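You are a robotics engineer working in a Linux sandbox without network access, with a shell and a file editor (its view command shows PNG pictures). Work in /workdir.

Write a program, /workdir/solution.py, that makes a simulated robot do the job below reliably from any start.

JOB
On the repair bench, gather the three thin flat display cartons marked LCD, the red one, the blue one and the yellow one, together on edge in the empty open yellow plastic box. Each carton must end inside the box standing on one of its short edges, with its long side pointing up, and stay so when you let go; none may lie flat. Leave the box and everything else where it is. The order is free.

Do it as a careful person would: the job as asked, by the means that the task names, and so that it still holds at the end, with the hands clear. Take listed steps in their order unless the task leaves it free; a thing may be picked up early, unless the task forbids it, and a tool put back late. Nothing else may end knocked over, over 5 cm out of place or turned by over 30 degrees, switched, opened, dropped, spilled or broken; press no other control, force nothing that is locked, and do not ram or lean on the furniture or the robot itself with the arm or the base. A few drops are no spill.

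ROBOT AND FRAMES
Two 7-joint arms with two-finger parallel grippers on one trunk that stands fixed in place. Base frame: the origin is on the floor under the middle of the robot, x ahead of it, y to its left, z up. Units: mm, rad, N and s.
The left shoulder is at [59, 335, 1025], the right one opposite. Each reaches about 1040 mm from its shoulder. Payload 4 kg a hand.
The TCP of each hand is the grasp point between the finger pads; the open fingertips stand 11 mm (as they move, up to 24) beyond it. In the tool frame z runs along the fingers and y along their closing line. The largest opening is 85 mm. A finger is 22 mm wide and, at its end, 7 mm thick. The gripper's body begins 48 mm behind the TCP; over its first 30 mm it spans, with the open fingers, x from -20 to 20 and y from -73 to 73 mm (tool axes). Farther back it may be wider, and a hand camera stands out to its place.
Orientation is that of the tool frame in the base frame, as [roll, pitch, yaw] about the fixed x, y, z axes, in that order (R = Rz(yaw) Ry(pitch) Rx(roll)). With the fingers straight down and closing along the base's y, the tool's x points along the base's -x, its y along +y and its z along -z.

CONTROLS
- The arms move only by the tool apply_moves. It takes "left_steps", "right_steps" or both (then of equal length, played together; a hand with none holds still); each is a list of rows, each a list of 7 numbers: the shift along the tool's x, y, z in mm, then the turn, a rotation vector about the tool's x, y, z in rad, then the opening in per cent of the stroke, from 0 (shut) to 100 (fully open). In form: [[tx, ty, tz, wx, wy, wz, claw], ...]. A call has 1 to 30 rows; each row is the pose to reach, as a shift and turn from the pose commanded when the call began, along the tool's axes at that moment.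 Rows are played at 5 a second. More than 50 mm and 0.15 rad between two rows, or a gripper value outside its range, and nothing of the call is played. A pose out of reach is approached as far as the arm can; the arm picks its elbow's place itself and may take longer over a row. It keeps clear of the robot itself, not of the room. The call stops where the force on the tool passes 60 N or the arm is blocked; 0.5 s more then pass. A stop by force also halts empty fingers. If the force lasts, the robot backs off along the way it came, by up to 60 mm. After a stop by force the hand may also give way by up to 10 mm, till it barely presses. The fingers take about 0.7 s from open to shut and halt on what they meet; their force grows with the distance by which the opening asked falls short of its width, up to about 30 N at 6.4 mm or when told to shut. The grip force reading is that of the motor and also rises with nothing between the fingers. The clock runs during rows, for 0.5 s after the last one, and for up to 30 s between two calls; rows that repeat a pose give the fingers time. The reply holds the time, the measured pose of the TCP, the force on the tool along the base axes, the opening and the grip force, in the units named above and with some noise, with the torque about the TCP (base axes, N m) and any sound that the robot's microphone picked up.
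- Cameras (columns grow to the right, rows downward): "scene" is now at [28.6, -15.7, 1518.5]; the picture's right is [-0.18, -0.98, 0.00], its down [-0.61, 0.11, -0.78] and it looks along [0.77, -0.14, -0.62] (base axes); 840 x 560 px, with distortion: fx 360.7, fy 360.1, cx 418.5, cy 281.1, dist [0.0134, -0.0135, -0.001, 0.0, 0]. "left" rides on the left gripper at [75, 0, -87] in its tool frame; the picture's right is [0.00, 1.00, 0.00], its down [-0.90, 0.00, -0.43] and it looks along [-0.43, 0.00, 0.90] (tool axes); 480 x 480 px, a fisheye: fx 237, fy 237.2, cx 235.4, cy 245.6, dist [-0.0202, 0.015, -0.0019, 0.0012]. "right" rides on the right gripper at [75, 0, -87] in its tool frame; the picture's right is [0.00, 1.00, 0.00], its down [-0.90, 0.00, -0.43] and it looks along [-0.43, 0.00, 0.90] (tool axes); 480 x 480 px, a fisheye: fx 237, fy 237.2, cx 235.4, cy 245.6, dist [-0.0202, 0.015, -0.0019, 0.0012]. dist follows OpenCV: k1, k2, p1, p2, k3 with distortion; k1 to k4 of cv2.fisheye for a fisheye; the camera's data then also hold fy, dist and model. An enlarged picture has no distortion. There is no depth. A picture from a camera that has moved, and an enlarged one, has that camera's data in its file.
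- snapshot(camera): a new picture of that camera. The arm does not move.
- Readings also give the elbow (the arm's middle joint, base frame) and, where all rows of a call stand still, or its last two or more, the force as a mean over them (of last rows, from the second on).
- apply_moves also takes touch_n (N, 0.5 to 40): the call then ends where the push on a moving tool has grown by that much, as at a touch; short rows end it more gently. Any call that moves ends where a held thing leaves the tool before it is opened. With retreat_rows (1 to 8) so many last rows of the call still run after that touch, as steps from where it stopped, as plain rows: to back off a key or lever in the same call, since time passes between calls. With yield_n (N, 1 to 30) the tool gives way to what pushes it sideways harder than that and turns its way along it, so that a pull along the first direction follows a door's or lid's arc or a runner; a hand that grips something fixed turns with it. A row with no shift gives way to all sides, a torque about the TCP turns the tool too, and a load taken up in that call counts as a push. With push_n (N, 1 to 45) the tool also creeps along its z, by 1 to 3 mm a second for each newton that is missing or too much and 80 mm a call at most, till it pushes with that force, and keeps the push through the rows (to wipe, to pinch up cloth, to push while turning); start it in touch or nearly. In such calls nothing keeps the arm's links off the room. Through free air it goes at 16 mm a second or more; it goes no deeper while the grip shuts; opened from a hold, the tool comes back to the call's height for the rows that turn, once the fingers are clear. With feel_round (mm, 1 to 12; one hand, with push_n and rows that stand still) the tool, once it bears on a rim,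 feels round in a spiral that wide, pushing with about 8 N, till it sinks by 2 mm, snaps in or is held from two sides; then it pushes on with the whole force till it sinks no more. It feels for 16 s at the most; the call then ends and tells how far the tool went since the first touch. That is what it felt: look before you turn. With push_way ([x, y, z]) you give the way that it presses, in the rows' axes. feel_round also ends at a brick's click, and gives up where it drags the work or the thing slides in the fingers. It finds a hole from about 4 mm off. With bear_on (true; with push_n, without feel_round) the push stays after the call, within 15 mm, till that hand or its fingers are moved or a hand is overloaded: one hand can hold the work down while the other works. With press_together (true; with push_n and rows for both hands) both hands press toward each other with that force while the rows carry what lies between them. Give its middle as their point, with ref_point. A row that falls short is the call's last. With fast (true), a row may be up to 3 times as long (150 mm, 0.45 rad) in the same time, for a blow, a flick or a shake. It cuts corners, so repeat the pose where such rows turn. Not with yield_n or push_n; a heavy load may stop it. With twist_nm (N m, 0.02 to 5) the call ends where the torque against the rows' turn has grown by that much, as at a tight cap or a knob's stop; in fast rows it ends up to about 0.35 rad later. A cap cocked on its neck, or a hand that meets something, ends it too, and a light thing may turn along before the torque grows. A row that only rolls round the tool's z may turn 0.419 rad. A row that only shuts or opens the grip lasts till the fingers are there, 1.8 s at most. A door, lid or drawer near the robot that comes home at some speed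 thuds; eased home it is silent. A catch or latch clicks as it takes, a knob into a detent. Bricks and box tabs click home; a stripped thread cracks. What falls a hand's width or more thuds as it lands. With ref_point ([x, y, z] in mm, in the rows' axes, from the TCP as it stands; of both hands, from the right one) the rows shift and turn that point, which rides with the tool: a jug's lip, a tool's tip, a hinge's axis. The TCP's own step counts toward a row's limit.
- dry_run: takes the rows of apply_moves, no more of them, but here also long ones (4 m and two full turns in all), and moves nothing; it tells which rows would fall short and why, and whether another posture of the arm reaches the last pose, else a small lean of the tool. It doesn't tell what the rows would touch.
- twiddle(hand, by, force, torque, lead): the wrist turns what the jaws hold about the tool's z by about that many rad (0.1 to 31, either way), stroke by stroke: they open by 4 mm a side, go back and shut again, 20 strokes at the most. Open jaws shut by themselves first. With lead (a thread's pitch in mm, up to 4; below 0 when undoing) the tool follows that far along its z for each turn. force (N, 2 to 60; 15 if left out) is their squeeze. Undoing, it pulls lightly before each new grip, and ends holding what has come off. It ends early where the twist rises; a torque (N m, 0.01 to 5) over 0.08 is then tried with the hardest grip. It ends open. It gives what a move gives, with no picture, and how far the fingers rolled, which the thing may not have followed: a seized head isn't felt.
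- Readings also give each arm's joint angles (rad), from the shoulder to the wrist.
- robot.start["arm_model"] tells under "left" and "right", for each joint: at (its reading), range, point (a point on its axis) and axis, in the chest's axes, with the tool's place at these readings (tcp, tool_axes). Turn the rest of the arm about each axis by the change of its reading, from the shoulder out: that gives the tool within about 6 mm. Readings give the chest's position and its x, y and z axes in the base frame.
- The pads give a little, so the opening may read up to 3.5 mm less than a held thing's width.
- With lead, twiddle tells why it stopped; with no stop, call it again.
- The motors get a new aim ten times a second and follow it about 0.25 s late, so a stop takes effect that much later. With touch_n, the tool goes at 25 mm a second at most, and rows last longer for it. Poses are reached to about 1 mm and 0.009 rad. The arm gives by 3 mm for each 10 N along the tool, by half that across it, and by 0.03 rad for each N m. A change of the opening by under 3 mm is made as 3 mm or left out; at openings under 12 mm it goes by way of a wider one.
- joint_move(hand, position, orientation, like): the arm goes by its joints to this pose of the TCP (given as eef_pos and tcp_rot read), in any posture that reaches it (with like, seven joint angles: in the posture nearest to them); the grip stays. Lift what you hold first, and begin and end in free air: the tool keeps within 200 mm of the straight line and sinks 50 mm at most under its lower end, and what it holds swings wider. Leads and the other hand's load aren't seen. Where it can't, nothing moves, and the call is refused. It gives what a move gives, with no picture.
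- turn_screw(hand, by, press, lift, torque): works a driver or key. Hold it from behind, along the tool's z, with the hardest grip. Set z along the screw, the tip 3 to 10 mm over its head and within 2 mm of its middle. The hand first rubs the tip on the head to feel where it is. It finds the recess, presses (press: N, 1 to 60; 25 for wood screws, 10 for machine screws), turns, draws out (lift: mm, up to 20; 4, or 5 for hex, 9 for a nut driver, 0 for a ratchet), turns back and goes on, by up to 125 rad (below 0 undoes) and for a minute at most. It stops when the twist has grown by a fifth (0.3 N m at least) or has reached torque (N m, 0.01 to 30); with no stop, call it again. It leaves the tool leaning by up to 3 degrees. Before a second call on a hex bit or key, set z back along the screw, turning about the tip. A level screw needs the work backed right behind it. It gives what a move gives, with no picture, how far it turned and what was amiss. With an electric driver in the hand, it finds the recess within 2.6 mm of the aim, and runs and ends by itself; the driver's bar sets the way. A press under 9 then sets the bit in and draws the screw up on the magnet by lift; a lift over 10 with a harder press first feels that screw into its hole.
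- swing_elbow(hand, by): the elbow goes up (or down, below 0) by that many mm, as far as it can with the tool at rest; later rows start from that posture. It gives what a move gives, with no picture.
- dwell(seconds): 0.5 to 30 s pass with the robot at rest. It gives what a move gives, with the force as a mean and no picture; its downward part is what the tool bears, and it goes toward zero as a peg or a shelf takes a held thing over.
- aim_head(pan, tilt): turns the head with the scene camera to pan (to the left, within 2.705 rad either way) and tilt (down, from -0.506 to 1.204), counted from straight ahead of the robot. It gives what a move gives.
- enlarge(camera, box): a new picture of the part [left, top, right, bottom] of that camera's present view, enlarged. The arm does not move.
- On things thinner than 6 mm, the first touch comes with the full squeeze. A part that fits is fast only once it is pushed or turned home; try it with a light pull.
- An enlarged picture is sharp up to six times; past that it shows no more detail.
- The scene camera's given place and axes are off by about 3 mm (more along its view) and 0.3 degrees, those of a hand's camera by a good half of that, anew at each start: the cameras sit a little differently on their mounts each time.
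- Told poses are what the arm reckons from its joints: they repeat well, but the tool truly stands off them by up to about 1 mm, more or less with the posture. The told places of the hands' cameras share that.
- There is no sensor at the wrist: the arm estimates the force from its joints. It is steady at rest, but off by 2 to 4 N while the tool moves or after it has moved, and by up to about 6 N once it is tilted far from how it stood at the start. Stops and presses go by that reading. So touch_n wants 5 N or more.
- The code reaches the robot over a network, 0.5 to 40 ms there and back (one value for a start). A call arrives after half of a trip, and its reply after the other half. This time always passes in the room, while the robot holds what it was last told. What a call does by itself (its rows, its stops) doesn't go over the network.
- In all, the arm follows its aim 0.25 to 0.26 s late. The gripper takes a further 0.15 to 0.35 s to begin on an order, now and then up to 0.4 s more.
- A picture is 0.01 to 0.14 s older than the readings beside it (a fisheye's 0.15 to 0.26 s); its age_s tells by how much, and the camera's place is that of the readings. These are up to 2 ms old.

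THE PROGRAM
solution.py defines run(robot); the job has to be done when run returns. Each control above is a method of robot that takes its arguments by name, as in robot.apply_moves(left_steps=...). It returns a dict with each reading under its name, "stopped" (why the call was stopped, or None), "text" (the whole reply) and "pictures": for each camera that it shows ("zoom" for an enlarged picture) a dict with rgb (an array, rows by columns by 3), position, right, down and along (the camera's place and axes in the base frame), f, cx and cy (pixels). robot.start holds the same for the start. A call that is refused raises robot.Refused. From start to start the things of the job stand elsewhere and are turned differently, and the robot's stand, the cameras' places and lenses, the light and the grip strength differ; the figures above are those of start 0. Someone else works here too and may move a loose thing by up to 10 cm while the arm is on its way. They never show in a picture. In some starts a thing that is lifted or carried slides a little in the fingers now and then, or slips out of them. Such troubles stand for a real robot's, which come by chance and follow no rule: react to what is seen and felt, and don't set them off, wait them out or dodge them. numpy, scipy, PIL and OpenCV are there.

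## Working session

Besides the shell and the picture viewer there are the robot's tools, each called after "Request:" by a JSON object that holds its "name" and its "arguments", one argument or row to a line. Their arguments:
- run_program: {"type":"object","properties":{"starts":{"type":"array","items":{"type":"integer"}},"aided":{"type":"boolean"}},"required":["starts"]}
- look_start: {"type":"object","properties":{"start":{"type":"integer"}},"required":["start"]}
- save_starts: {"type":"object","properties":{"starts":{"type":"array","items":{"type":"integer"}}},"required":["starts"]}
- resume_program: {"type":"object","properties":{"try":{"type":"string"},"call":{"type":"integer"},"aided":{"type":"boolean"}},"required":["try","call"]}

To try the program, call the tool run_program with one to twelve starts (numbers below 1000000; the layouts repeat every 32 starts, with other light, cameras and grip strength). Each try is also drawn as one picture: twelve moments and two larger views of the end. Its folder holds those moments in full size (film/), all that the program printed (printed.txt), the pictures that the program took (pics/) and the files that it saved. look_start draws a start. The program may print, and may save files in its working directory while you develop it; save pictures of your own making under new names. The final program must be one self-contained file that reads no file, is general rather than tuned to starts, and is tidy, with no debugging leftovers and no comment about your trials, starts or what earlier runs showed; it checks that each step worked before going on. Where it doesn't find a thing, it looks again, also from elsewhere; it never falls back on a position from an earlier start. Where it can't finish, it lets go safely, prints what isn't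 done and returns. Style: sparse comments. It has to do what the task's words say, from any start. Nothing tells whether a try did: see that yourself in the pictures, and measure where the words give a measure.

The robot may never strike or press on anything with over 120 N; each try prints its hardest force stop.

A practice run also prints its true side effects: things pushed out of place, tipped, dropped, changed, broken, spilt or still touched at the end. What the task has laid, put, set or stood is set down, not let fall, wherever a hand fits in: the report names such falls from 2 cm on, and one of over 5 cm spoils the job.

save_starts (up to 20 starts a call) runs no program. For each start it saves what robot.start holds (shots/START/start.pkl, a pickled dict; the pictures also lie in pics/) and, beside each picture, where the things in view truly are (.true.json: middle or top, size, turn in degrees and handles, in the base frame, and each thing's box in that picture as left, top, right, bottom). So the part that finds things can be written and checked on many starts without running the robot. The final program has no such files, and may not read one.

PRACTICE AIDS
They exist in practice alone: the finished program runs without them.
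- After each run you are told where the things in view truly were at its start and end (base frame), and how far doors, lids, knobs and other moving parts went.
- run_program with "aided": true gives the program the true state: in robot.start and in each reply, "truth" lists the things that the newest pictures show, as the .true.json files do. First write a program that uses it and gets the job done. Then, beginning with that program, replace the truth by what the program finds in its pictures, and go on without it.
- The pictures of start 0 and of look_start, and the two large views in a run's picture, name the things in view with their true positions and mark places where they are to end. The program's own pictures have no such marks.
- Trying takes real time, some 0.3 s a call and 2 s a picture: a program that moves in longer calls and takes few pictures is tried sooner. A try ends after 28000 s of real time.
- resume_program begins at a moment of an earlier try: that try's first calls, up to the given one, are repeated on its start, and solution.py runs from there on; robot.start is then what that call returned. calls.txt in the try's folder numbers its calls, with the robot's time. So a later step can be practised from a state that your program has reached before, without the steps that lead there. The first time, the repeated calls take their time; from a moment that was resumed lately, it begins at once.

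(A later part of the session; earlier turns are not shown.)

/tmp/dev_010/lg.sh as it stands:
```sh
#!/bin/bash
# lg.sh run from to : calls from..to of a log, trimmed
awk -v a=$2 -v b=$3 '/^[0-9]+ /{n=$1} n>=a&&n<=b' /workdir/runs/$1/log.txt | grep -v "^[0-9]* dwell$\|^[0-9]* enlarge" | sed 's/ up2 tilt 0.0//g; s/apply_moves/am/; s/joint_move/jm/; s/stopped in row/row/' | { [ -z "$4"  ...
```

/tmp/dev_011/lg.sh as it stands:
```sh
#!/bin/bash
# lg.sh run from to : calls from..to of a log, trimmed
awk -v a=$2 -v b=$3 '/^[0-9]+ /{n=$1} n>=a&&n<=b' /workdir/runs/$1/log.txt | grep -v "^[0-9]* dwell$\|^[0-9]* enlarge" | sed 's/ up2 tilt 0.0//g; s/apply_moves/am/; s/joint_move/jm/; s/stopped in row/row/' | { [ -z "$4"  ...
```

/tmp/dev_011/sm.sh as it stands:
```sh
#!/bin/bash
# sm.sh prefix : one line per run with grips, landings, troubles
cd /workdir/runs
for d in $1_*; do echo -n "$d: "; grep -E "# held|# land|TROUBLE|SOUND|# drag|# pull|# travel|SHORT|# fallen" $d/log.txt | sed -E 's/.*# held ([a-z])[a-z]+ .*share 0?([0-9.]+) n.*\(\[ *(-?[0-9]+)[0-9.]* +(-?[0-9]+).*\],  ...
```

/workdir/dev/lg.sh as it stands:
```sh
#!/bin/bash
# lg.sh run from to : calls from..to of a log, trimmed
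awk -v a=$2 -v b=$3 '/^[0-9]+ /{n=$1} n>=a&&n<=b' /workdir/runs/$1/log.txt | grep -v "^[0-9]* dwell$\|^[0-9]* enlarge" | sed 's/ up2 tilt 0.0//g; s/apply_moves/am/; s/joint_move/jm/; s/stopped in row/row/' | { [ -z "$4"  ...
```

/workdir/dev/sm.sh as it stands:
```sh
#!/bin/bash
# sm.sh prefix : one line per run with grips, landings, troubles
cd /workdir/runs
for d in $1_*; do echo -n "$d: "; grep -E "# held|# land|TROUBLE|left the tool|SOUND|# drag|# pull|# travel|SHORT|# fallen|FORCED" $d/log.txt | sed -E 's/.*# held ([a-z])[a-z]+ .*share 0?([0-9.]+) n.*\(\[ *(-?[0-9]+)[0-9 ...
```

```bash
cd /workdir/dev; ./sm.sh 013 | grep -v '^$' | sed -E 's/TROUBLE the ([a-z])[a-z]+ carton has slipped out//g; s/[rby]1?\.[0-9]+\[/[/g; s/(\[[-0-9,]+\] )(\[[-0-9,]+\] )+(\[[-0-9,]+\] )/\1..\3/g' | cut -c1-330; n=$(awk '/^[0-9]+ /{n=$1} /does not go/{print n; exit}' ../runs/013_start32/log.txt); ./lg.sh 013_start32 $((n-42)) $n x | sed -E 's/ q\[.*\]//; s/ spread [0-9.]+ fwd [-0-9.]+//' | cut -c1-160
```

```text
013_start0: D [-24,56,56] ..[-26,64,57] L-3.58 D [-27,61,56] ..[-29,66,60] L-2.27 D [-30,67,56] ..[-31,72,57] L-3.73 
013_start19: D [-28,61,63] ..[-29,53,67] L-1.39 D [-28,55,55] ..[-29,53,55] L-1.46 D D [-29,53,56] ..[-30,53,55] L-2.32 
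013_start2: D D [-26,59,56] ..[-24,61,65] L5.23 D [-29,61,55] ..[-28,57,56] L66.28 [-28,58,56] ..[-28,58,57] L65.79 [-28,58,57] TROUBLE the blue carton does not go into the box [-28,58,57] [-29,58,57] L-0.48 Fb(up1,0,.91) D D [-27,53,64] ..[-28,55,63] L-1.52 Fb(up1,0,.91) Fb(up1,0,.95) [-26,53,55] ..[-26,53,56] L65.51 [-26,53,56
013_start20: D [-26,58,55] [-26,64,63] OUT[ 806.   135.8 1053.7]  Fr(up1,0,.90) Fb(up2,0,.78) Fr(up1,0,.97) [-26,55,55] ..[-27,62,57] L-2.53 Fb(up2,0,.75) D D [-26,54,56] ..[-27,54,56] L-2.11 D [-26,56,56] ..[-27,62,58] L-1.86 
013_start22: D D [-32,69,64] ..[-30,73,67] L-0.75 D D [-26,53,56] ..[-26,63,59] L-0.25 D [-27,63,56] ..[-27,58,56] L0.18 
013_start3: D D [-29,65,63] ..[-29,66,63] L-2.06 D [-26,60,55] ..[-25,58,55] L-0.91 D [-25,61,55] ..[-26,61,55] L-1.73 
013_start32: D [-25,56,56] ..[-27,57,56] L-2.62 D [-29,60,56] ..[-28,57,56] L65.46 [-28,57,56] ..[-28,57,56] L65.49 [-29,57,57] TROUBLE the blue carton does not go into the box [-29,57,57] [-29,58,56] L-1.64 Fb(up1,0,.88) D [-25,62,55] ..[-26,63,56] L-2.36 Fb(up1,0,.88) Fb(up1,0,.88) [-27,55,56] ..[-27,53,56] L65.45 [-27,54,56] 
013_start34: D [-26,56,56] ..[-26,55,56] L-1.43 D OUT[ 743.9 -462.6  876.6] [-25,57,63] ..[-24,59,67] L0.19 D [-29,55,64] OUT[771.8 240.7 913.8]  Fy(up2,0,.83) D [-27,62,56] ..[-26,76,64] L-1.64 
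013_start40: D [-24,62,55] ..[-25,62,55] L-3.05 D D [-25,59,56] ..[-27,56,56] L0.42 D [-27,60,56] ..[-29,61,56] L-2.19 
013_start54: D OUT[791.1 192.4 873.9] D [-31,69,64] ..[-31,70,63] L-1.75 D [-28,54,56] ..[-28,55,55] L-0.56 D [-26,55,56] ..[-25,53,55] L-0.20 
013_start8: D D [-27,64,56] ..[-25,60,56] L6.46 D [-26,62,56] OUT[ 759.6 -372.8  908.9]  Fb(up2,0,.96) D [-25,62,56] ..[-25,75,61] L0.26 Fb(up2,0,.94) D [-25,62,56] ..[-26,65,57] L-1.85 
013_start9: D [-24,58,55] [-38,73,57] OUT[ 815.6  102.2 1062. ]  Fr(up1,0,.97) Fr(up1,0,.99) [-25,54,55] ..[-29,70,64] L-0.56 D [-25,59,56] ..[-24,59,60] L4.13 D [-25,55,55] ..[-25,52,55] L-0.03 
   # held blue [[ 799.9 -110.5  989.4] yaw -17.8 up1 tilt 0.2 share 0.91 n 161] ([-28.5  57.    0. ], 56.19)
   # box ['scene', 'left', 'right'] [[829.4 -59.  835. ] yaw -18.9 share 0.49 n 51]
   # box ['scene'] [[834.8 -53.5 835. ] yaw -18.8 share 0.86 n 32]
132 am r2 t177 p[ 773.  -101.7 1033.7] F[ 0.4 -0.3  2.4] op23.2
      T C[799, -109, 977] y-17 t90
133 am r16 touch_n=7.0 t180 p[ 772.8 -101.4 1011.8] F[ 0.7 -1.7  2.7] op23.2 STOP row 8 (right hand): touch
      T C[799, -109, 955] y-17 t90
   # held blue [[ 800.3 -109.9  954.5] yaw -17.2 up1 tilt 0.2 share 0.93 n 158] ([-28.6  57.3   0. ], 56.21)
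137 am r11 touch_n=9.0 t181 p[ 772.6 -101.6 1011.9] F[ 0.1 -2.1  3.5] op23.2 STOP row 3 (right hand): touch
      T C[799, -110, 955] y-17 t90
   # held blue [[ 799.8 -110.1  954.4] yaw -17.3 up1 tilt 0.2 share 0.93 n 158] ([-28.7  57.4   0. ], 56.58)
   # land 65.46
141 am r3 t182 p[ 772.9 -101.8 1036. ] F[ 1.4 -1.   1.8] op23.2
      T C[799, -110, 979] y-17 t90
   # held blue [[ 800.2 -110.2  978.3] yaw -17.2 up1 tilt 0.3 share 0.92 n 158] ([-28.9  57.5   0. ], 56.62)
   # box ['scene', 'left', 'right'] [[829.1 -59.3 835. ] yaw -18.4 share 0.56 n 52]
   # box ['scene'] [[834.6 -53.5 835. ] yaw -18.8 share 0.86 n 30]
149 am r3 t185 p[ 772.3 -100.8 1047.1] F[-0.1 -1.3  1.2] op23.2
      T C[798, -109, 990] y-18 t90
   # held blue [[ 799.5 -109.5  989.2] yaw -17.8 up1 tilt 0.3 share 0.92 n 161] ([-28.8  57.8   0. ], 56.58)
   # box ['scene', 'left', 'right'] [[828.9 -58.8 835. ] yaw -18.8 share 0.52 n 54]
   # box ['scene'] [[834.7 -53.4 835. ] yaw -18.8 share 0.86 n 32]
157 am r2 t186 p[ 773.4 -101.5 1034. ] F[ 0.6 -0.9  2.1] op23.2
      T C[800, -110, 977] y-18 t90
158 am r16 touch_n=7.0 t188 p[ 772.6 -101.9 1012. ] F[ 0.6 -1.   4.5] op23.2 STOP row 8 (right hand): touch
   # held blue [[ 800.  -110.6  954.6] yaw -17.2 up1 tilt 0.3 share 0.93 n 157] ([-28.5  57.5  -0. ], 56.54)
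162 am r11 touch_n=9.0 t190 p[ 772.2 -102.  1011.8] F[ 0.5 -0.9  3.4] op23.2 STOP row 3 (right hand): touch
      T C[798, -110, 955] y-17 t90
   # held blue [[ 799.5 -110.7  954.5] yaw -17.2 up1 tilt 0.2 share 0.94 n 157] ([-28.6  57.3  -0. ], 56.89)
   # land 65.49
166 am r3 t191 p[ 772.1 -102.  1036.2] F[ 0.6 -0.6  0.5] op23.2
      T C[798, -110, 980] y-17 t90
      T C[798, -110, 979] y-17 t90
   # held blue [[ 799.8 -110.8  978.9] yaw -17.2 up1 tilt 0.2 share 0.93 n 157] ([-29.2  57.2  -0. ], 57.02)
   # TROUBLE the blue carton does not go into the box
```

```bash
cd /workdir/dev; wc -l p*.py; cat p5_job.py
```

```text
  249 p1_geom.py
  289 p2_vis.py
  313 p3_plan.py
  111 p4_rig.py
  538 p5_job.py
   37 p8_drop.py
  100 p9_dev.py
 1637 total


# ---------------------------------------------------------------- the job

def rest_pose(hand):
    """Out of the head camera's way, with the hand's camera looking across the bench."""
    return Pose([520, 540 * SIDE[hand], 1090], tool_frame(heading(-0.6 * SIDE[hand]), UP, 1.35))


def corners(pose, half, margin=0.0):
    return pose.apply(SIGNS * (half + margin))


def other(hand):
    return "left" if hand == "right" else "right"


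class Job:
    def __init__(self, robot):
        self.rig = Rig(robot)
        self.edge = self.box = None
        self.box_measured = False
        self.clutter = np.zeros((0, 3))
        self.cartons = {}
        self.load = self.doubted = None
        self.last_seen, self.lifted, self.unseen = {}, set(), set()
        self.tries = dict.fromkeys(COLOURS, 0)

    # ---- what is known of the bench

    def bench(self):
        return [] if self.edge is None else [(self.edge @ Pose([400, 0, -100], FLAT), np.array([400.0, 760, 100]))]

    def things(self, but=None):
        cartons = [(pose, CARTON) for colour, pose in self.cartons.items() if colour != but]
        return cartons + ([] if self.box is None else box_walls(self.box) if self.in_box(but) else [(self.box, BOX)])

    def screens(self, colour):
        """The solids that may hide a carton, and those that it can't be told from."""
        cartons = [(pose, CARTON) for name, pose in self.cartons.items() if name != colour]
        return (cartons, [(self.box, BOX)]) if colour == "yellow" else (cartons + box_walls(self.box), [])

    def box_screens(self):
        cartons = {colour: (pose, CARTON) for colour, pose in self.cartons.items()}
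        yellow = [cartons.pop("yellow")] if "yellow" in cartons else []
        return list(cartons.values()), yellow

    def in_box(self, colour):
        if colour not in self.cartons:
            return False
        points = corners(self.cartons[colour], CARTON)
        foot = points[np.argsort(points[:, 2])[:4]].mean(0)
        return distance(foot, [(self.box, BOX)]) < 0

    def done(self, colour):
        return self.in_box(colour) and is_upright(self.cartons[colour])

    def urgency(self, colour):
        """What has fallen in the box comes first, then what stands in the way, then what is near the box."""
        carton = self.cartons[colour]
        return (not over_box(carton.p, self.box), self.tries[colour], lies_flat(carton), norm(carton.p - self.box.p))

    def hand_for(self, colour):
        return "left" if self.cartons[colour].p[1] > np.clip(self.box.p[1], -100, 100) else "right"

    def next_slot(self, colour, hand, grip=None):
        later = [self.hand_for(c) if c in self.cartons else other(hand)
                 for c in COLOURS if c != colour and not self.in_box(c)]
        stood = [pose for c, pose in self.cartons.items() if c != colour and self.in_box(c)]
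        slot = plan_slots(self.box, stood, [hand] + later, grip)[0]
        if distance(slot.apply(RIM), [(pose, CARTON) for pose in stood]).min() < 5:
            raise Trouble(f"the box has no room for the {colour} carton")
        return slot

    def beside(self, hand, slot, colour=None):
        """A pose on the bench next to the box, well away from the edge, and free if a colour is given."""
        spot = slot.shifted([max(self.edge.p[0] + 140 - slot.p[0], 0), 0, -BOX_FLOOR])
        while (distance(spot.apply(RIM), [(self.box, BOX)]).min() < 45
               or colour and distance(spot.apply(RIM), self.things(colour)).min() < 20):
            spot = spot.shifted([0, 10 * SIDE[hand], 0])
        return spot

    def way_to_box(self, hand, carton, slot):
        """Up, then well in over the bench, then upright beside the box."""
        end = self.beside(hand, slot).shifted(14 * UP)
        if not is_flat(carton):
            return [carton.shifted(14 * UP), end]
        inward = max(110 - self.edge.inv().apply(carton.p)[0], 0) * self.edge.R[:, 0]
        return [carton.shifted(12 * UP), Pose(carton.p + inward + 40 * UP, carton.toward(end, 0.25).R), end]

    # ---- looking

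    def find_carton(self, view, colour):
        area = (self.edge.p[0] - 20, self.edge.p[0] + 400, -720, 720)
        guesses = search([view], colour, CARTON, SQUARE, area, [(self.box, BOX)])
        sighting = best_fit([view], colour, CARTON, guesses, ON_BENCH, *self.screens(colour), 0.66)
        return sighting.pose if sighting and not over_box(sighting.pose.p, self.box) else None

    def find_fallen(self, colour):
        """Find a carton in any attitude near where it last was, also in or on the box."""
        x, y, _ = self.last_seen[colour].p
        views = self.rig.look_all(corners(Pose([x, y, BENCH_Z + 85], FLAT), np.array([190, 220, 90])))
        for view in views if colour == "yellow" else ():
            view.fade(colour, self.box, BOX)
        area = (max(x - 160, self.edge.p[0] - 10), x + 160, y - 190, y + 190)
        guesses = search(views, colour, CARTON, SQUARE + LEANING, area, box_walls(self.box), 12)
        return self.fit_fallen(views, colour, [self.last_seen[colour]] + guesses)

    def fit_fallen(self, views, colour, guesses):
        sighting = best_fit(views, colour, CARTON, guesses, ANY_WAY, *self.screens(colour), 0.6)
        note("fallen", colour, sighting)  # dev
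        if sighting is None or corners(sighting.pose, CARTON)[:, 2].min() < BENCH_Z - 8:
            return None
        return settled(sighting.pose, self.box)

    def find_anew(self, view, colour):
        pose = self.find_fallen(colour) if colour in self.lifted else None
        pose = pose or self.find_carton(view, colour)
        if pose is None and colour in self.last_seen and colour not in self.lifted:
            pose = self.find_fallen(colour)
        if pose is not None:
            self.cartons[colour] = pose

    def find_box(self, view):
        if self.box is not None and self.check_box([view], 22):
            return True
        guesses = search([view], "yellow", BOX, [FLAT], (self.edge.p[0], self.edge.p[0] + 400, -500, 500))
        sighting = best_fit([view], "yellow", BOX, guesses, ON_BENCH, *self.box_screens(), 0.6)
        if sighting:
            self.box, self.box_measured = sighting.pose, False
        return sighting is not None

    def check_box(self, views, slack):
        """Whether the box is seen near its known place, which is corrected if off by over slack."""
        sighting = fit(views, "yellow", BOX, self.box, ON_BENCH, *self.box_screens())
        note("box", [v.name for v in views], sighting)  # dev
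        if sighting.good(0.65, 5.0) and apart(sighting.pose, self.box, BOX) > slack:
            self.box = sighting.pose
        return sighting.good(0.65, 8.0)

    def outlooks(self):
        """Views of the bench's front strip: from the head, then from the hands."""
        x = 720 if self.edge is None else self.edge.p[0]
        yield self.rig.look("scene", corners(Pose([x + 100, 0, BENCH_Z + 30], FLAT), np.array([230, 640, 60])))
        for hand, y in (("left", 100), ("right", -150), ("left", 400), ("right", -400)):
            spot = Pose([x + 130, y, BENCH_Z], FLAT)
            self.travel(hand, plan_outlook(hand, spot.p, self.things(), 430))
            yield self.rig.look(hand, corners(spot, np.array([220, 260, 0])))
            self.park(hand)

    def check_stood(self):
        """Forget all cartons but those seen to stand in the box."""
        self.last_seen.update(self.cartons)
        self.cartons = {colour: pose for colour, pose in self.cartons.items() if self.done(colour)}
        if self.cartons:
            views = self.rig.look_all(corners(self.box.shifted(55 * UP), np.array([90, 110, 100])))
        for colour, pose in list(self.cartons.items()):
            sighting = fit(views, colour, CARTON, pose, ON_BENCH, *self.screens(colour))
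            note("stood", colour, sighting)  # dev
            moved = apart(sighting.pose, pose, CARTON) > 10
            if not sighting.good(0.75 if moved else 0.5, 8.0):
                del self.cartons[colour]
            elif moved:
                self.cartons[colour] = sighting.pose

    def survey(self):
        """Find the edge, the box and the cartons."""
        for hand in SIDE:
            self.park(hand)
        if self.rig.head is None:
            self.rig.aim_head()
        self.check_stood()
        box_seen = False
        for view in self.outlooks():
            self.edge = self.edge or find_edge(view, Pose([720, 0, BENCH_Z], FLAT), 160)
            box_seen = box_seen or (self.edge is not None and self.find_box(view))
            if self.box is None:
                continue
            known = -1
            while known < len(self.cartons):  # one that is found may explain why another is partly hidden
                known = len(self.cartons)
                for colour in COLOURS:
                    if colour not in self.cartons:
                        self.find_anew(view, colour)
            if view.name == "scene":
                self.clutter = find_clutter(view, self.edge, self.things())
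            if len(self.cartons) == len(COLOURS):
                break
        # a carton that was last over the box may lie hidden in it, and must be kept clear of
        self.unseen = {c for c, pose in self.last_seen.items() if c not in self.cartons and over_box(pose.p, self.box)}
        self.cartons.update({colour: self.last_seen[colour] for colour in self.unseen})
        note("survey", self)  # dev
        if self.box is None:
            raise Trouble("the box is not to be seen")

    def refit(self, view, colour):
        sighting = fit([view], colour, CARTON, self.cartons[colour], ON_BENCH, *self.screens(colour))
        note("refit", view.name, colour, sighting)  # dev
        return sighting

    def inspect_box(self, hand):
        self.travel(hand, plan_outlook(hand, self.box.p, self.things(), 310))
        view = self.rig.look(hand, corners(self.box, BOX, 40))
        guesses = [self.box] + [self.box @ Pose([x, y, 0], rot_z(np.pi / 2)) for x in (-20, 20) for y in (-20, 20)]
        sighting = best_fit([view], "yellow", BOX, guesses, ON_BENCH, *self.box_screens(), 0.6)
        note("inspect box", sighting)  # dev
        if sighting and sighting.good(0.6, 3.0):
            self.box, self.box_measured = sighting.pose, True

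    def inspect(self, hand, colour):
        """Measure a carton, its neighbours and the edge in front of it from close by."""
        for attempt in range(4):
            carton = self.cartons[colour]
            foot = self.edge.apply(self.edge.inv().apply(carton.p) * [0, 1, 0])
            self.travel(hand, plan_outlook(hand, 0.6 * carton.p + 0.4 * foot, self.things(), 300 + 25 * attempt))
            view = self.rig.look(hand, np.vstack([corners(carton, CARTON, 70), foot - [40, 0, 0]]))
            if lies_flat(carton):
                sighting = self.refit(view, colour)
                pose = sighting.pose if sighting.good() else None
                self.rig.forward[hand] += 0.5 * sighting.forward * sighting.good()
            else:
                pose = self.fit_fallen(self.rig.look_all(corners(carton, CARTON, 30)), colour, [carton])
            found = pose or self.find_carton(view, colour)
            if found is None:
                raise Trouble(f"the {colour} carton is no longer where it was")
            self.cartons[colour] = found
            if pose is None:
                continue
            for name in self.cartons:
                if name != colour and not self.in_box(name):
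                    neighbour = self.refit(view, name)
                    if neighbour.good(0.7, 3.2):
                        self.cartons[name] = neighbour.pose
            self.check_box([view], 12)
            edge = find_edge(view, self.edge, 22, self.things())
            note("edge", None if edge is None else edge.p[0] + edge.R[0, 1] * carton.p[1])  # dev
            self.edge = edge or self.edge
            if edge is not None or not lies_flat(found) or norm(found.p - foot) > 230:
                return
        raise Trouble(f"the {colour} carton and the bench's edge are not clear to see")

    def still_there(self, hand, colour, within):
        """Whether a carton lies where it was last seen. A doubt that has proved idle isn't raised again."""
        carton = self.cartons[colour]
        if self.doubted is not None and apart(self.doubted, carton, CARTON) < 6:
            return True
        view = self.rig.look(hand, corners(carton, CARTON, 15))
        sighting = fit([view], colour, CARTON, carton, ON_BENCH, *self.screens(colour), (10, 6, 4, 3), 3.0)
        note("still", colour, sighting, apart(sighting.pose, carton, CARTON))  # dev
        there = sighting.good(0.5, 30.0) and apart(sighting.pose, carton, CARTON) < within
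        self.doubted = None if there else carton
        return there

    def measure_grip(self, hand, colour, grip):
        """Where the tool now is on the held carton, which may have slid; None if that is unclear."""
        tool = self.rig.tool(hand)
        guess = tool @ grip.inv()
        views = self.rig.look_all(corners(guess, CARTON, 25))
        free, screens = in_plane(tool.R[:, 1]), self.screens(colour)
        sighting = fit(views, colour, CARTON, guess, free, *screens)
        if not sighting.good(0.7, 5.0):
            slid = [tool @ Pose([x, 0, z], rot_y(turn)) @ grip.inv() for x, z, turn in
                    itertools.product(range(-24, 25, 8), range(-8, 33, 8), np.arange(-0.6, 0.61, 0.06))]
            p, R = np.array([pose.p for pose in slid]), np.array([pose.R for pose in slid])
            score = sum(match(view, colour, CARTON, p, R) for view in views)
            sighting = best_fit(views, colour, CARTON, [guess] + [slid[i] for i in np.argsort(-score)[:4]], free, *screens, 0.55)
        note("held", colour, sighting, sighting and ((sighting.pose.inv() @ tool).p, np.degrees(np.arccos(-(sighting.pose.inv() @ tool).R[1, 2]))))  # dev
        return sighting and sighting.pose.inv() @ tool

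    # ---- moving the empty hand

    def reach(self, hand, goal):
        """Go to a pose near by, passing over whatever is in the way."""
        way = plan_route([self.rig.tool(hand), goal], np.zeros(3), hand_spheres(STROKE), self.things(), 22.0, 13.0, 30.0)
        self.rig.move(hand, way + [goal], shift=45.0, turn=0.12)

    def travel(self, hand, goal, joints=None):
        """Go to a pose in free air by the joints, with the arm raised as far as the way needs."""
        rig = self.rig
        if norm(rig.tool(hand).p - goal.p) < 3 and norm(rotvec(rig.tool(hand).R.T @ goal.R)) < 0.05:
            return
        start, joints = rig.joints(hand), best_posture(hand, [goal])[1] if joints is None else joints
        solids = self.things() + self.bench()
        ends = [tool_at(hand, start), goal]
        wanted, lowest = min(60.0, hand_gap(ends, STROKE, solids) - 4), min(tool.p[2] for tool in ends) - 45

        def safety(middle):
            way = joint_path(hand, start, middle) + joint_path(hand, middle, joints)
            return min(hand_gap(way, STROKE, solids), wanted), min(lowest, *(tool.p[2] for tool in way))

        middles = [(start + joints) / 2 - lift * np.eye(7)[1] for lift in np.arange(0, 0.65, 0.1)]
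        middle = max(middles, key=safety)
        note("travel", safety(middle), wanted, lowest) if safety(middle)[0] < wanted else 0  # dev
        if middle is not middles[0]:
            rig.swing(hand, tool_at(hand, middle), middle)
        rig.swing(hand, goal, joints)
        rig.call("dwell", seconds=0.5)

    def park(self, hand):
        self.travel(hand, rest_pose(hand))

    # ---- handling a carton

    def drag(self, hand, colour, plan):
        """Press on a carton with both fingertips and draw it along."""
        rig = self.rig
        _, path, press, rig.claw[hand] = plan
        first = path[0] @ press
        self.reach(hand, first.shifted(60 * UP))
        rig.move(hand, [first.shifted(30 * UP)], shift=15.0, hold=2)
        if self.still_there(hand, colour, 9):
            rig.follow(hand, [first.shifted(-7 * UP)], shift=3.0, touch_n=5.0)
            rig.call("dwell", seconds=0.5)
            sunk = rig.tool(hand).p[2] - first.p[2]
            if -5 < sunk < 26 and self.still_there(hand, colour, 9):
                rig.follow(hand, [(pose @ press).shifted(sunk * UP) for pose in path], shift=9.0, push_n=10.0)
                self.cartons[colour] = min(path, key=lambda pose: norm((pose @ press).p - rig.tool(hand).p))
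        rig.follow(hand, [rig.tool(hand).shifted(z * UP) for z in (10, 22, 70)])

    def pinch(self, hand, colour, grasp, slot):
        """Take hold of a corner; returns the tool's pose on the carton, or None if it didn't work."""
        rig = self.rig
        tool = (grasp.carton @ grasp.grip).shifted(0.7 * UP)
        ready = backed(tool, grip_depth(grasp.grip))
        stops = self.way_to_box(hand, grasp.carton, slot) + [slot.shifted(OVER_RIM * UP), slot]
        merit, joints = plan_posture(hand, ready.shifted(170 * UP), [ready, tool] + [s @ grasp.grip for s in stops])
        note("posture", merit, grasp.grip.p, np.degrees(np.arccos(-grasp.grip.R[1, 2])))  # dev
        self.travel(hand, ready.shifted(170 * UP), joints)
        rig.claw[hand] = PINCH_OPENING
        for height in (60, 0):
            rig.move(hand, [ready.shifted(height * UP)], shift=25.0, hold=2)
            if not self.still_there(hand, colour, 13):
                break
        else:
            rig.follow(hand, [tool], shift=6.0, touch_n=8.0)
            if norm(rig.tool(hand).p - tool.p) < 4:
                rig.grip(hand, 0.0, 6)
                grip = self.measure_grip(hand, colour, grasp.grip) if rig.holds(hand) else None
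                if grip and min(pad_inset(grip)) > 10 and apart(tool @ grip.inv(), grasp.carton, CARTON) < 15:
                    return grip
                rig.grip(hand, PINCH_OPENING, 6)
            rig.move(hand, [ready], shift=15.0)
        rig.move(hand, [ready.shifted(170 * UP)])
        return None

    def check_hold(self):
        """See how the carton now sits in the fingers."""
        rig, load = self.rig, self.load
        if not rig.holds(load.hand):
            raise Trouble(f"the {load.colour} carton has slipped out")
        load.grip = self.measure_grip(load.hand, load.colour, load.grip) or load.grip
        self.cartons[load.colour] = rig.tool(load.hand) @ load.grip.inv()

    def carry(self, stops, over, stride=1):
        """Bring the held carton through these poses, passing over whatever is in the way."""
        rig, load = self.rig, self.load
        held = load.grip.inv()
        spheres = np.vstack([hand_spheres(24.0), np.column_stack([held.apply(RIM), np.zeros(len(RIM))])])
        tools = [rig.tool(load.hand)] + [stop @ load.grip for stop in stops]
        solids = [(pose, CARTON) for colour, pose in self.cartons.items() if colour != load.colour]
        way = plan_route(tools, held.p, spheres, solids + [(self.box, BOX)] + self.bench(), over, 8.0, 17.0)
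        stopped = rig.follow(load.hand, way[:1] + way[:0:-stride][::-1], shift=25.0 * stride, turn=0.06 * stride, hold=1)
        self.check_hold()
        if stopped:
            raise Trouble(f"the {load.colour} carton did not get through ({stopped})")

    def land(self, place):
        """Lower the held carton till it bears on the floor at this place; False if it meets something before."""
        rig, load = self.rig, self.load

        def height():
            return rig.tool(load.hand).p[2] - (place @ load.grip).p[2]

        def lower(to, **options):
            stopped = rig.follow(load.hand, [place.shifted(to * UP) @ load.grip], **options)
            if not rig.holds(load.hand) or height() > 22:
                self.check_hold()
            return stopped or height() > to + 3

        for force in (7.0, 9.0):
            if height() > 22:
                lower(12, shift=5.0, touch_n=force)
        if height() <= 22 and not lower(-9, shift=1.5, touch_n=5.0):
            lower(-18, shift=1.5, touch_n=5.0)
        note("land", height())  # dev
        return height() <= 22

    def release(self, place):
        rig, load = self.rig, self.load
        rig.grip(load.hand, RELEASE_OPENING, 7)
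        self.cartons[load.colour], self.load = place, None
        tool = rig.tool(load.hand)
        rig.move(load.hand, [backed(tool, grip_depth(load.grip) + 10)], shift=8.0)
        rig.move(load.hand, [backed(tool, 115).shifted(45 * UP)])

    def stand_aside(self):
        """Lower the held carton onto the bench, where it is if there is room; False if it meets something."""
        load = self.load
        carton = self.cartons[load.colour]
        spot = stood_up(carton, SLOT_HEIGHT - BOX_FLOOR)
        if (carton.R[2, 1] < 0.8 or over_box(spot.p, self.box) or self.edge.inv().apply(spot.p)[0] < 70
                or distance(spot.apply(RIM), self.things(load.colour)).min() < 15):
            spot = self.beside(load.hand, Pose([*self.box.p[:2], SLOT_HEIGHT], UPRIGHT), load.colour)
            self.carry([spot.shifted(30 * UP)], 25.0)
        hover = np.clip(self.cartons[load.colour].p[2] - spot.p[2], 8, 30)
        self.rig.follow(load.hand, [spot.shifted(hover * UP) @ load.grip], shift=15.0, turn=0.05)
        landed = self.land(spot)
        self.cartons[load.colour] = spot
        return landed

    def regrip(self):
        """Stand the carton on the bench for a moment and take a deeper hold."""
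        rig, load = self.rig, self.load
        if not self.stand_aside():
            raise Trouble(f"the {load.colour} carton does not come down on the bench")
        rig.grip(load.hand, RELEASE_OPENING, 7)
        load.grip = corner_grip(np.radians(60), INSETS[0])
        rig.follow(load.hand, [self.cartons[load.colour] @ load.grip], shift=5.0, turn=0.04)
        rig.grip(load.hand, 0.0, 6)
        self.check_hold()

    def watch_box(self, slack):
        """Look at the box with all cameras; True if it is where it was thought to be."""
        before = self.box
        if not self.check_box(self.rig.look_all(corners(before, BOX, 30)), slack):
            self.find_box(self.rig.look("scene", corners(before, BOX, 130)))
        return apart(before, self.box, BOX) < 4

    def set_down(self, slot):
        rig, load = self.rig, self.load
        hand, colour = load.hand, load.colour
        if not over_box(self.cartons[colour].p, self.box):
            self.carry(self.way_to_box(hand, self.cartons[colour], slot), 14.0)
        blocked = False
        for attempt in range(6):
            carton = self.cartons[colour]
            if not over_box(carton.p, self.box):
                if min(pad_inset(load.grip)) < 8:
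                    self.regrip()
                    continue
                if carton.p[2] < SLOT_HEIGHT + OVER_RIM - 12:
                    self.carry([stood_up(carton, SLOT_HEIGHT + OVER_RIM)], 30.0, 2)
                    if min(pad_inset(load.grip)) < 8:
                        continue
            self.watch_box(0 if attempt or not self.box_measured else 9)
            slot = self.next_slot(colour, hand, load.grip)
            self.carry([slot.shifted(OVER_RIM * UP)], 30.0, 2)
            if not self.watch_box(12):
                continue
            if self.cartons[colour].p[2] > SLOT_HEIGHT + OVER_RIM + 15:
                rig.follow(hand, [slot.shifted(OVER_RIM * UP) @ load.grip], shift=5.0, turn=0.04, touch_n=7.0)
            else:
                rig.follow(hand, [slot.shifted((OVER_RIM - 12) * UP) @ load.grip], shift=12.0, turn=0.05)
            if self.land(slot):
                self.release(slot)
                return
            rig.follow(hand, [rig.tool(hand).shifted(25 * UP)], shift=15.0, hold=1)
            self.check_hold()
            if blocked:
                break
            blocked = True
        raise Trouble(f"the {colour} carton does not go into the box")

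    def stow(self, colour):
        hand = self.hand_for(colour)
        if self.tries[colour] % 2 and abs(self.cartons[colour].p[1]) < 150:
            hand = other(hand)
        self.tries[colour] += 1
        if not self.box_measured:
            self.inspect_box(hand)
        for attempt in range(8):
            self.inspect(hand, colour)
            if self.done(colour):
                return
            carton, others = self.cartons[colour], self.things(colour)
            slot = self.next_slot(colour, hand)
            grasp = plan_grasp(hand, carton, self.edge, slot, self.bench() + others)
            note("grasp", None if grasp is None else grasp.cost)  # dev
            plan = None
            if lies_flat(carton) and (grasp is None or grasp.cost > 0.7 + 0.3 * attempt):
                plan = plan_drag(hand, carton, self.edge, slot, self.bench(), others, self.clutter)
                note("drag", None if plan is None else (plan[0], plan[1][-1].p - carton.p, rotvec(plan[1][-1].R @ carton.R.T)[2], len(plan[1]), plan[3]))  # dev
            if grasp is None and plan is None:
                plan = plan_pull(hand, carton, self.edge, self.box, others)
                note("pull", None if plan is None else (plan[0], plan[1][-1].p - carton.p, plan[2].p))  # dev
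            if plan is not None and (grasp is None or plan[0] < grasp.cost - 0.1):
                self.drag(hand, colour, plan)
                continue
            if grasp is None:
                break
            grip = self.pinch(hand, colour, grasp, slot)
            if grip is not None:
                self.load = Load(hand, colour, grip)
                self.lifted.add(colour)
                self.cartons[colour] = self.rig.tool(hand) @ grip.inv()
                self.set_down(slot)
                return
        raise Trouble(f"no way was found to take hold of the {colour} carton")

    def let_go(self):
        """After trouble: stand a carton that is still held on the bench, and get the hands clear."""
        rig, load = self.rig, self.load
        if load is not None and rig.holds(load.hand):
            self.check_hold()
            self.stand_aside()
            self.release(self.cartons[load.colour])
        elif load is not None:
            self.cartons[load.colour] = stood_up(rig.tool(load.hand) @ load.grip.inv(), SLOT_HEIGHT)
            self.load, self.box_measured = None, False
            self.tries[load.colour] = 0
        for hand in SIDE:
            tool = rig.tool(hand)
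            if tool.p[2] < 1040:
                rig.follow(hand, [backed(tool, 70), backed(tool, 70).shifted((1040 - tool.p[2]) * UP)], shift=20.0)


class Load:
    """A carton in a hand; grip is the tool's pose in the carton's frame."""

    def __init__(self, hand, colour, grip):
        self.hand, self.colour, self.grip = hand, colour, grip


def run(robot):
    job = Job(robot)
    for rounds_left in range(18, 0, -1):
        try:
            job.let_go()
            job.survey()
            todo = [colour for colour in job.cartons if not job.done(colour) and job.tries[colour] < 4]
            if not todo or rounds_left <= 2:
                break
            job.stow(min(todo, key=job.urgency))
        except Trouble as why:
            note("TROUBLE", why)  # dev
            print(f"Looking again: {why}.")
    left = [colour for colour in COLOURS if not job.done(colour) or colour in job.unseen]
    print(f"Not seen standing in the box: {', '.join(left)}." if left else "All three cartons stand in the box.")
```

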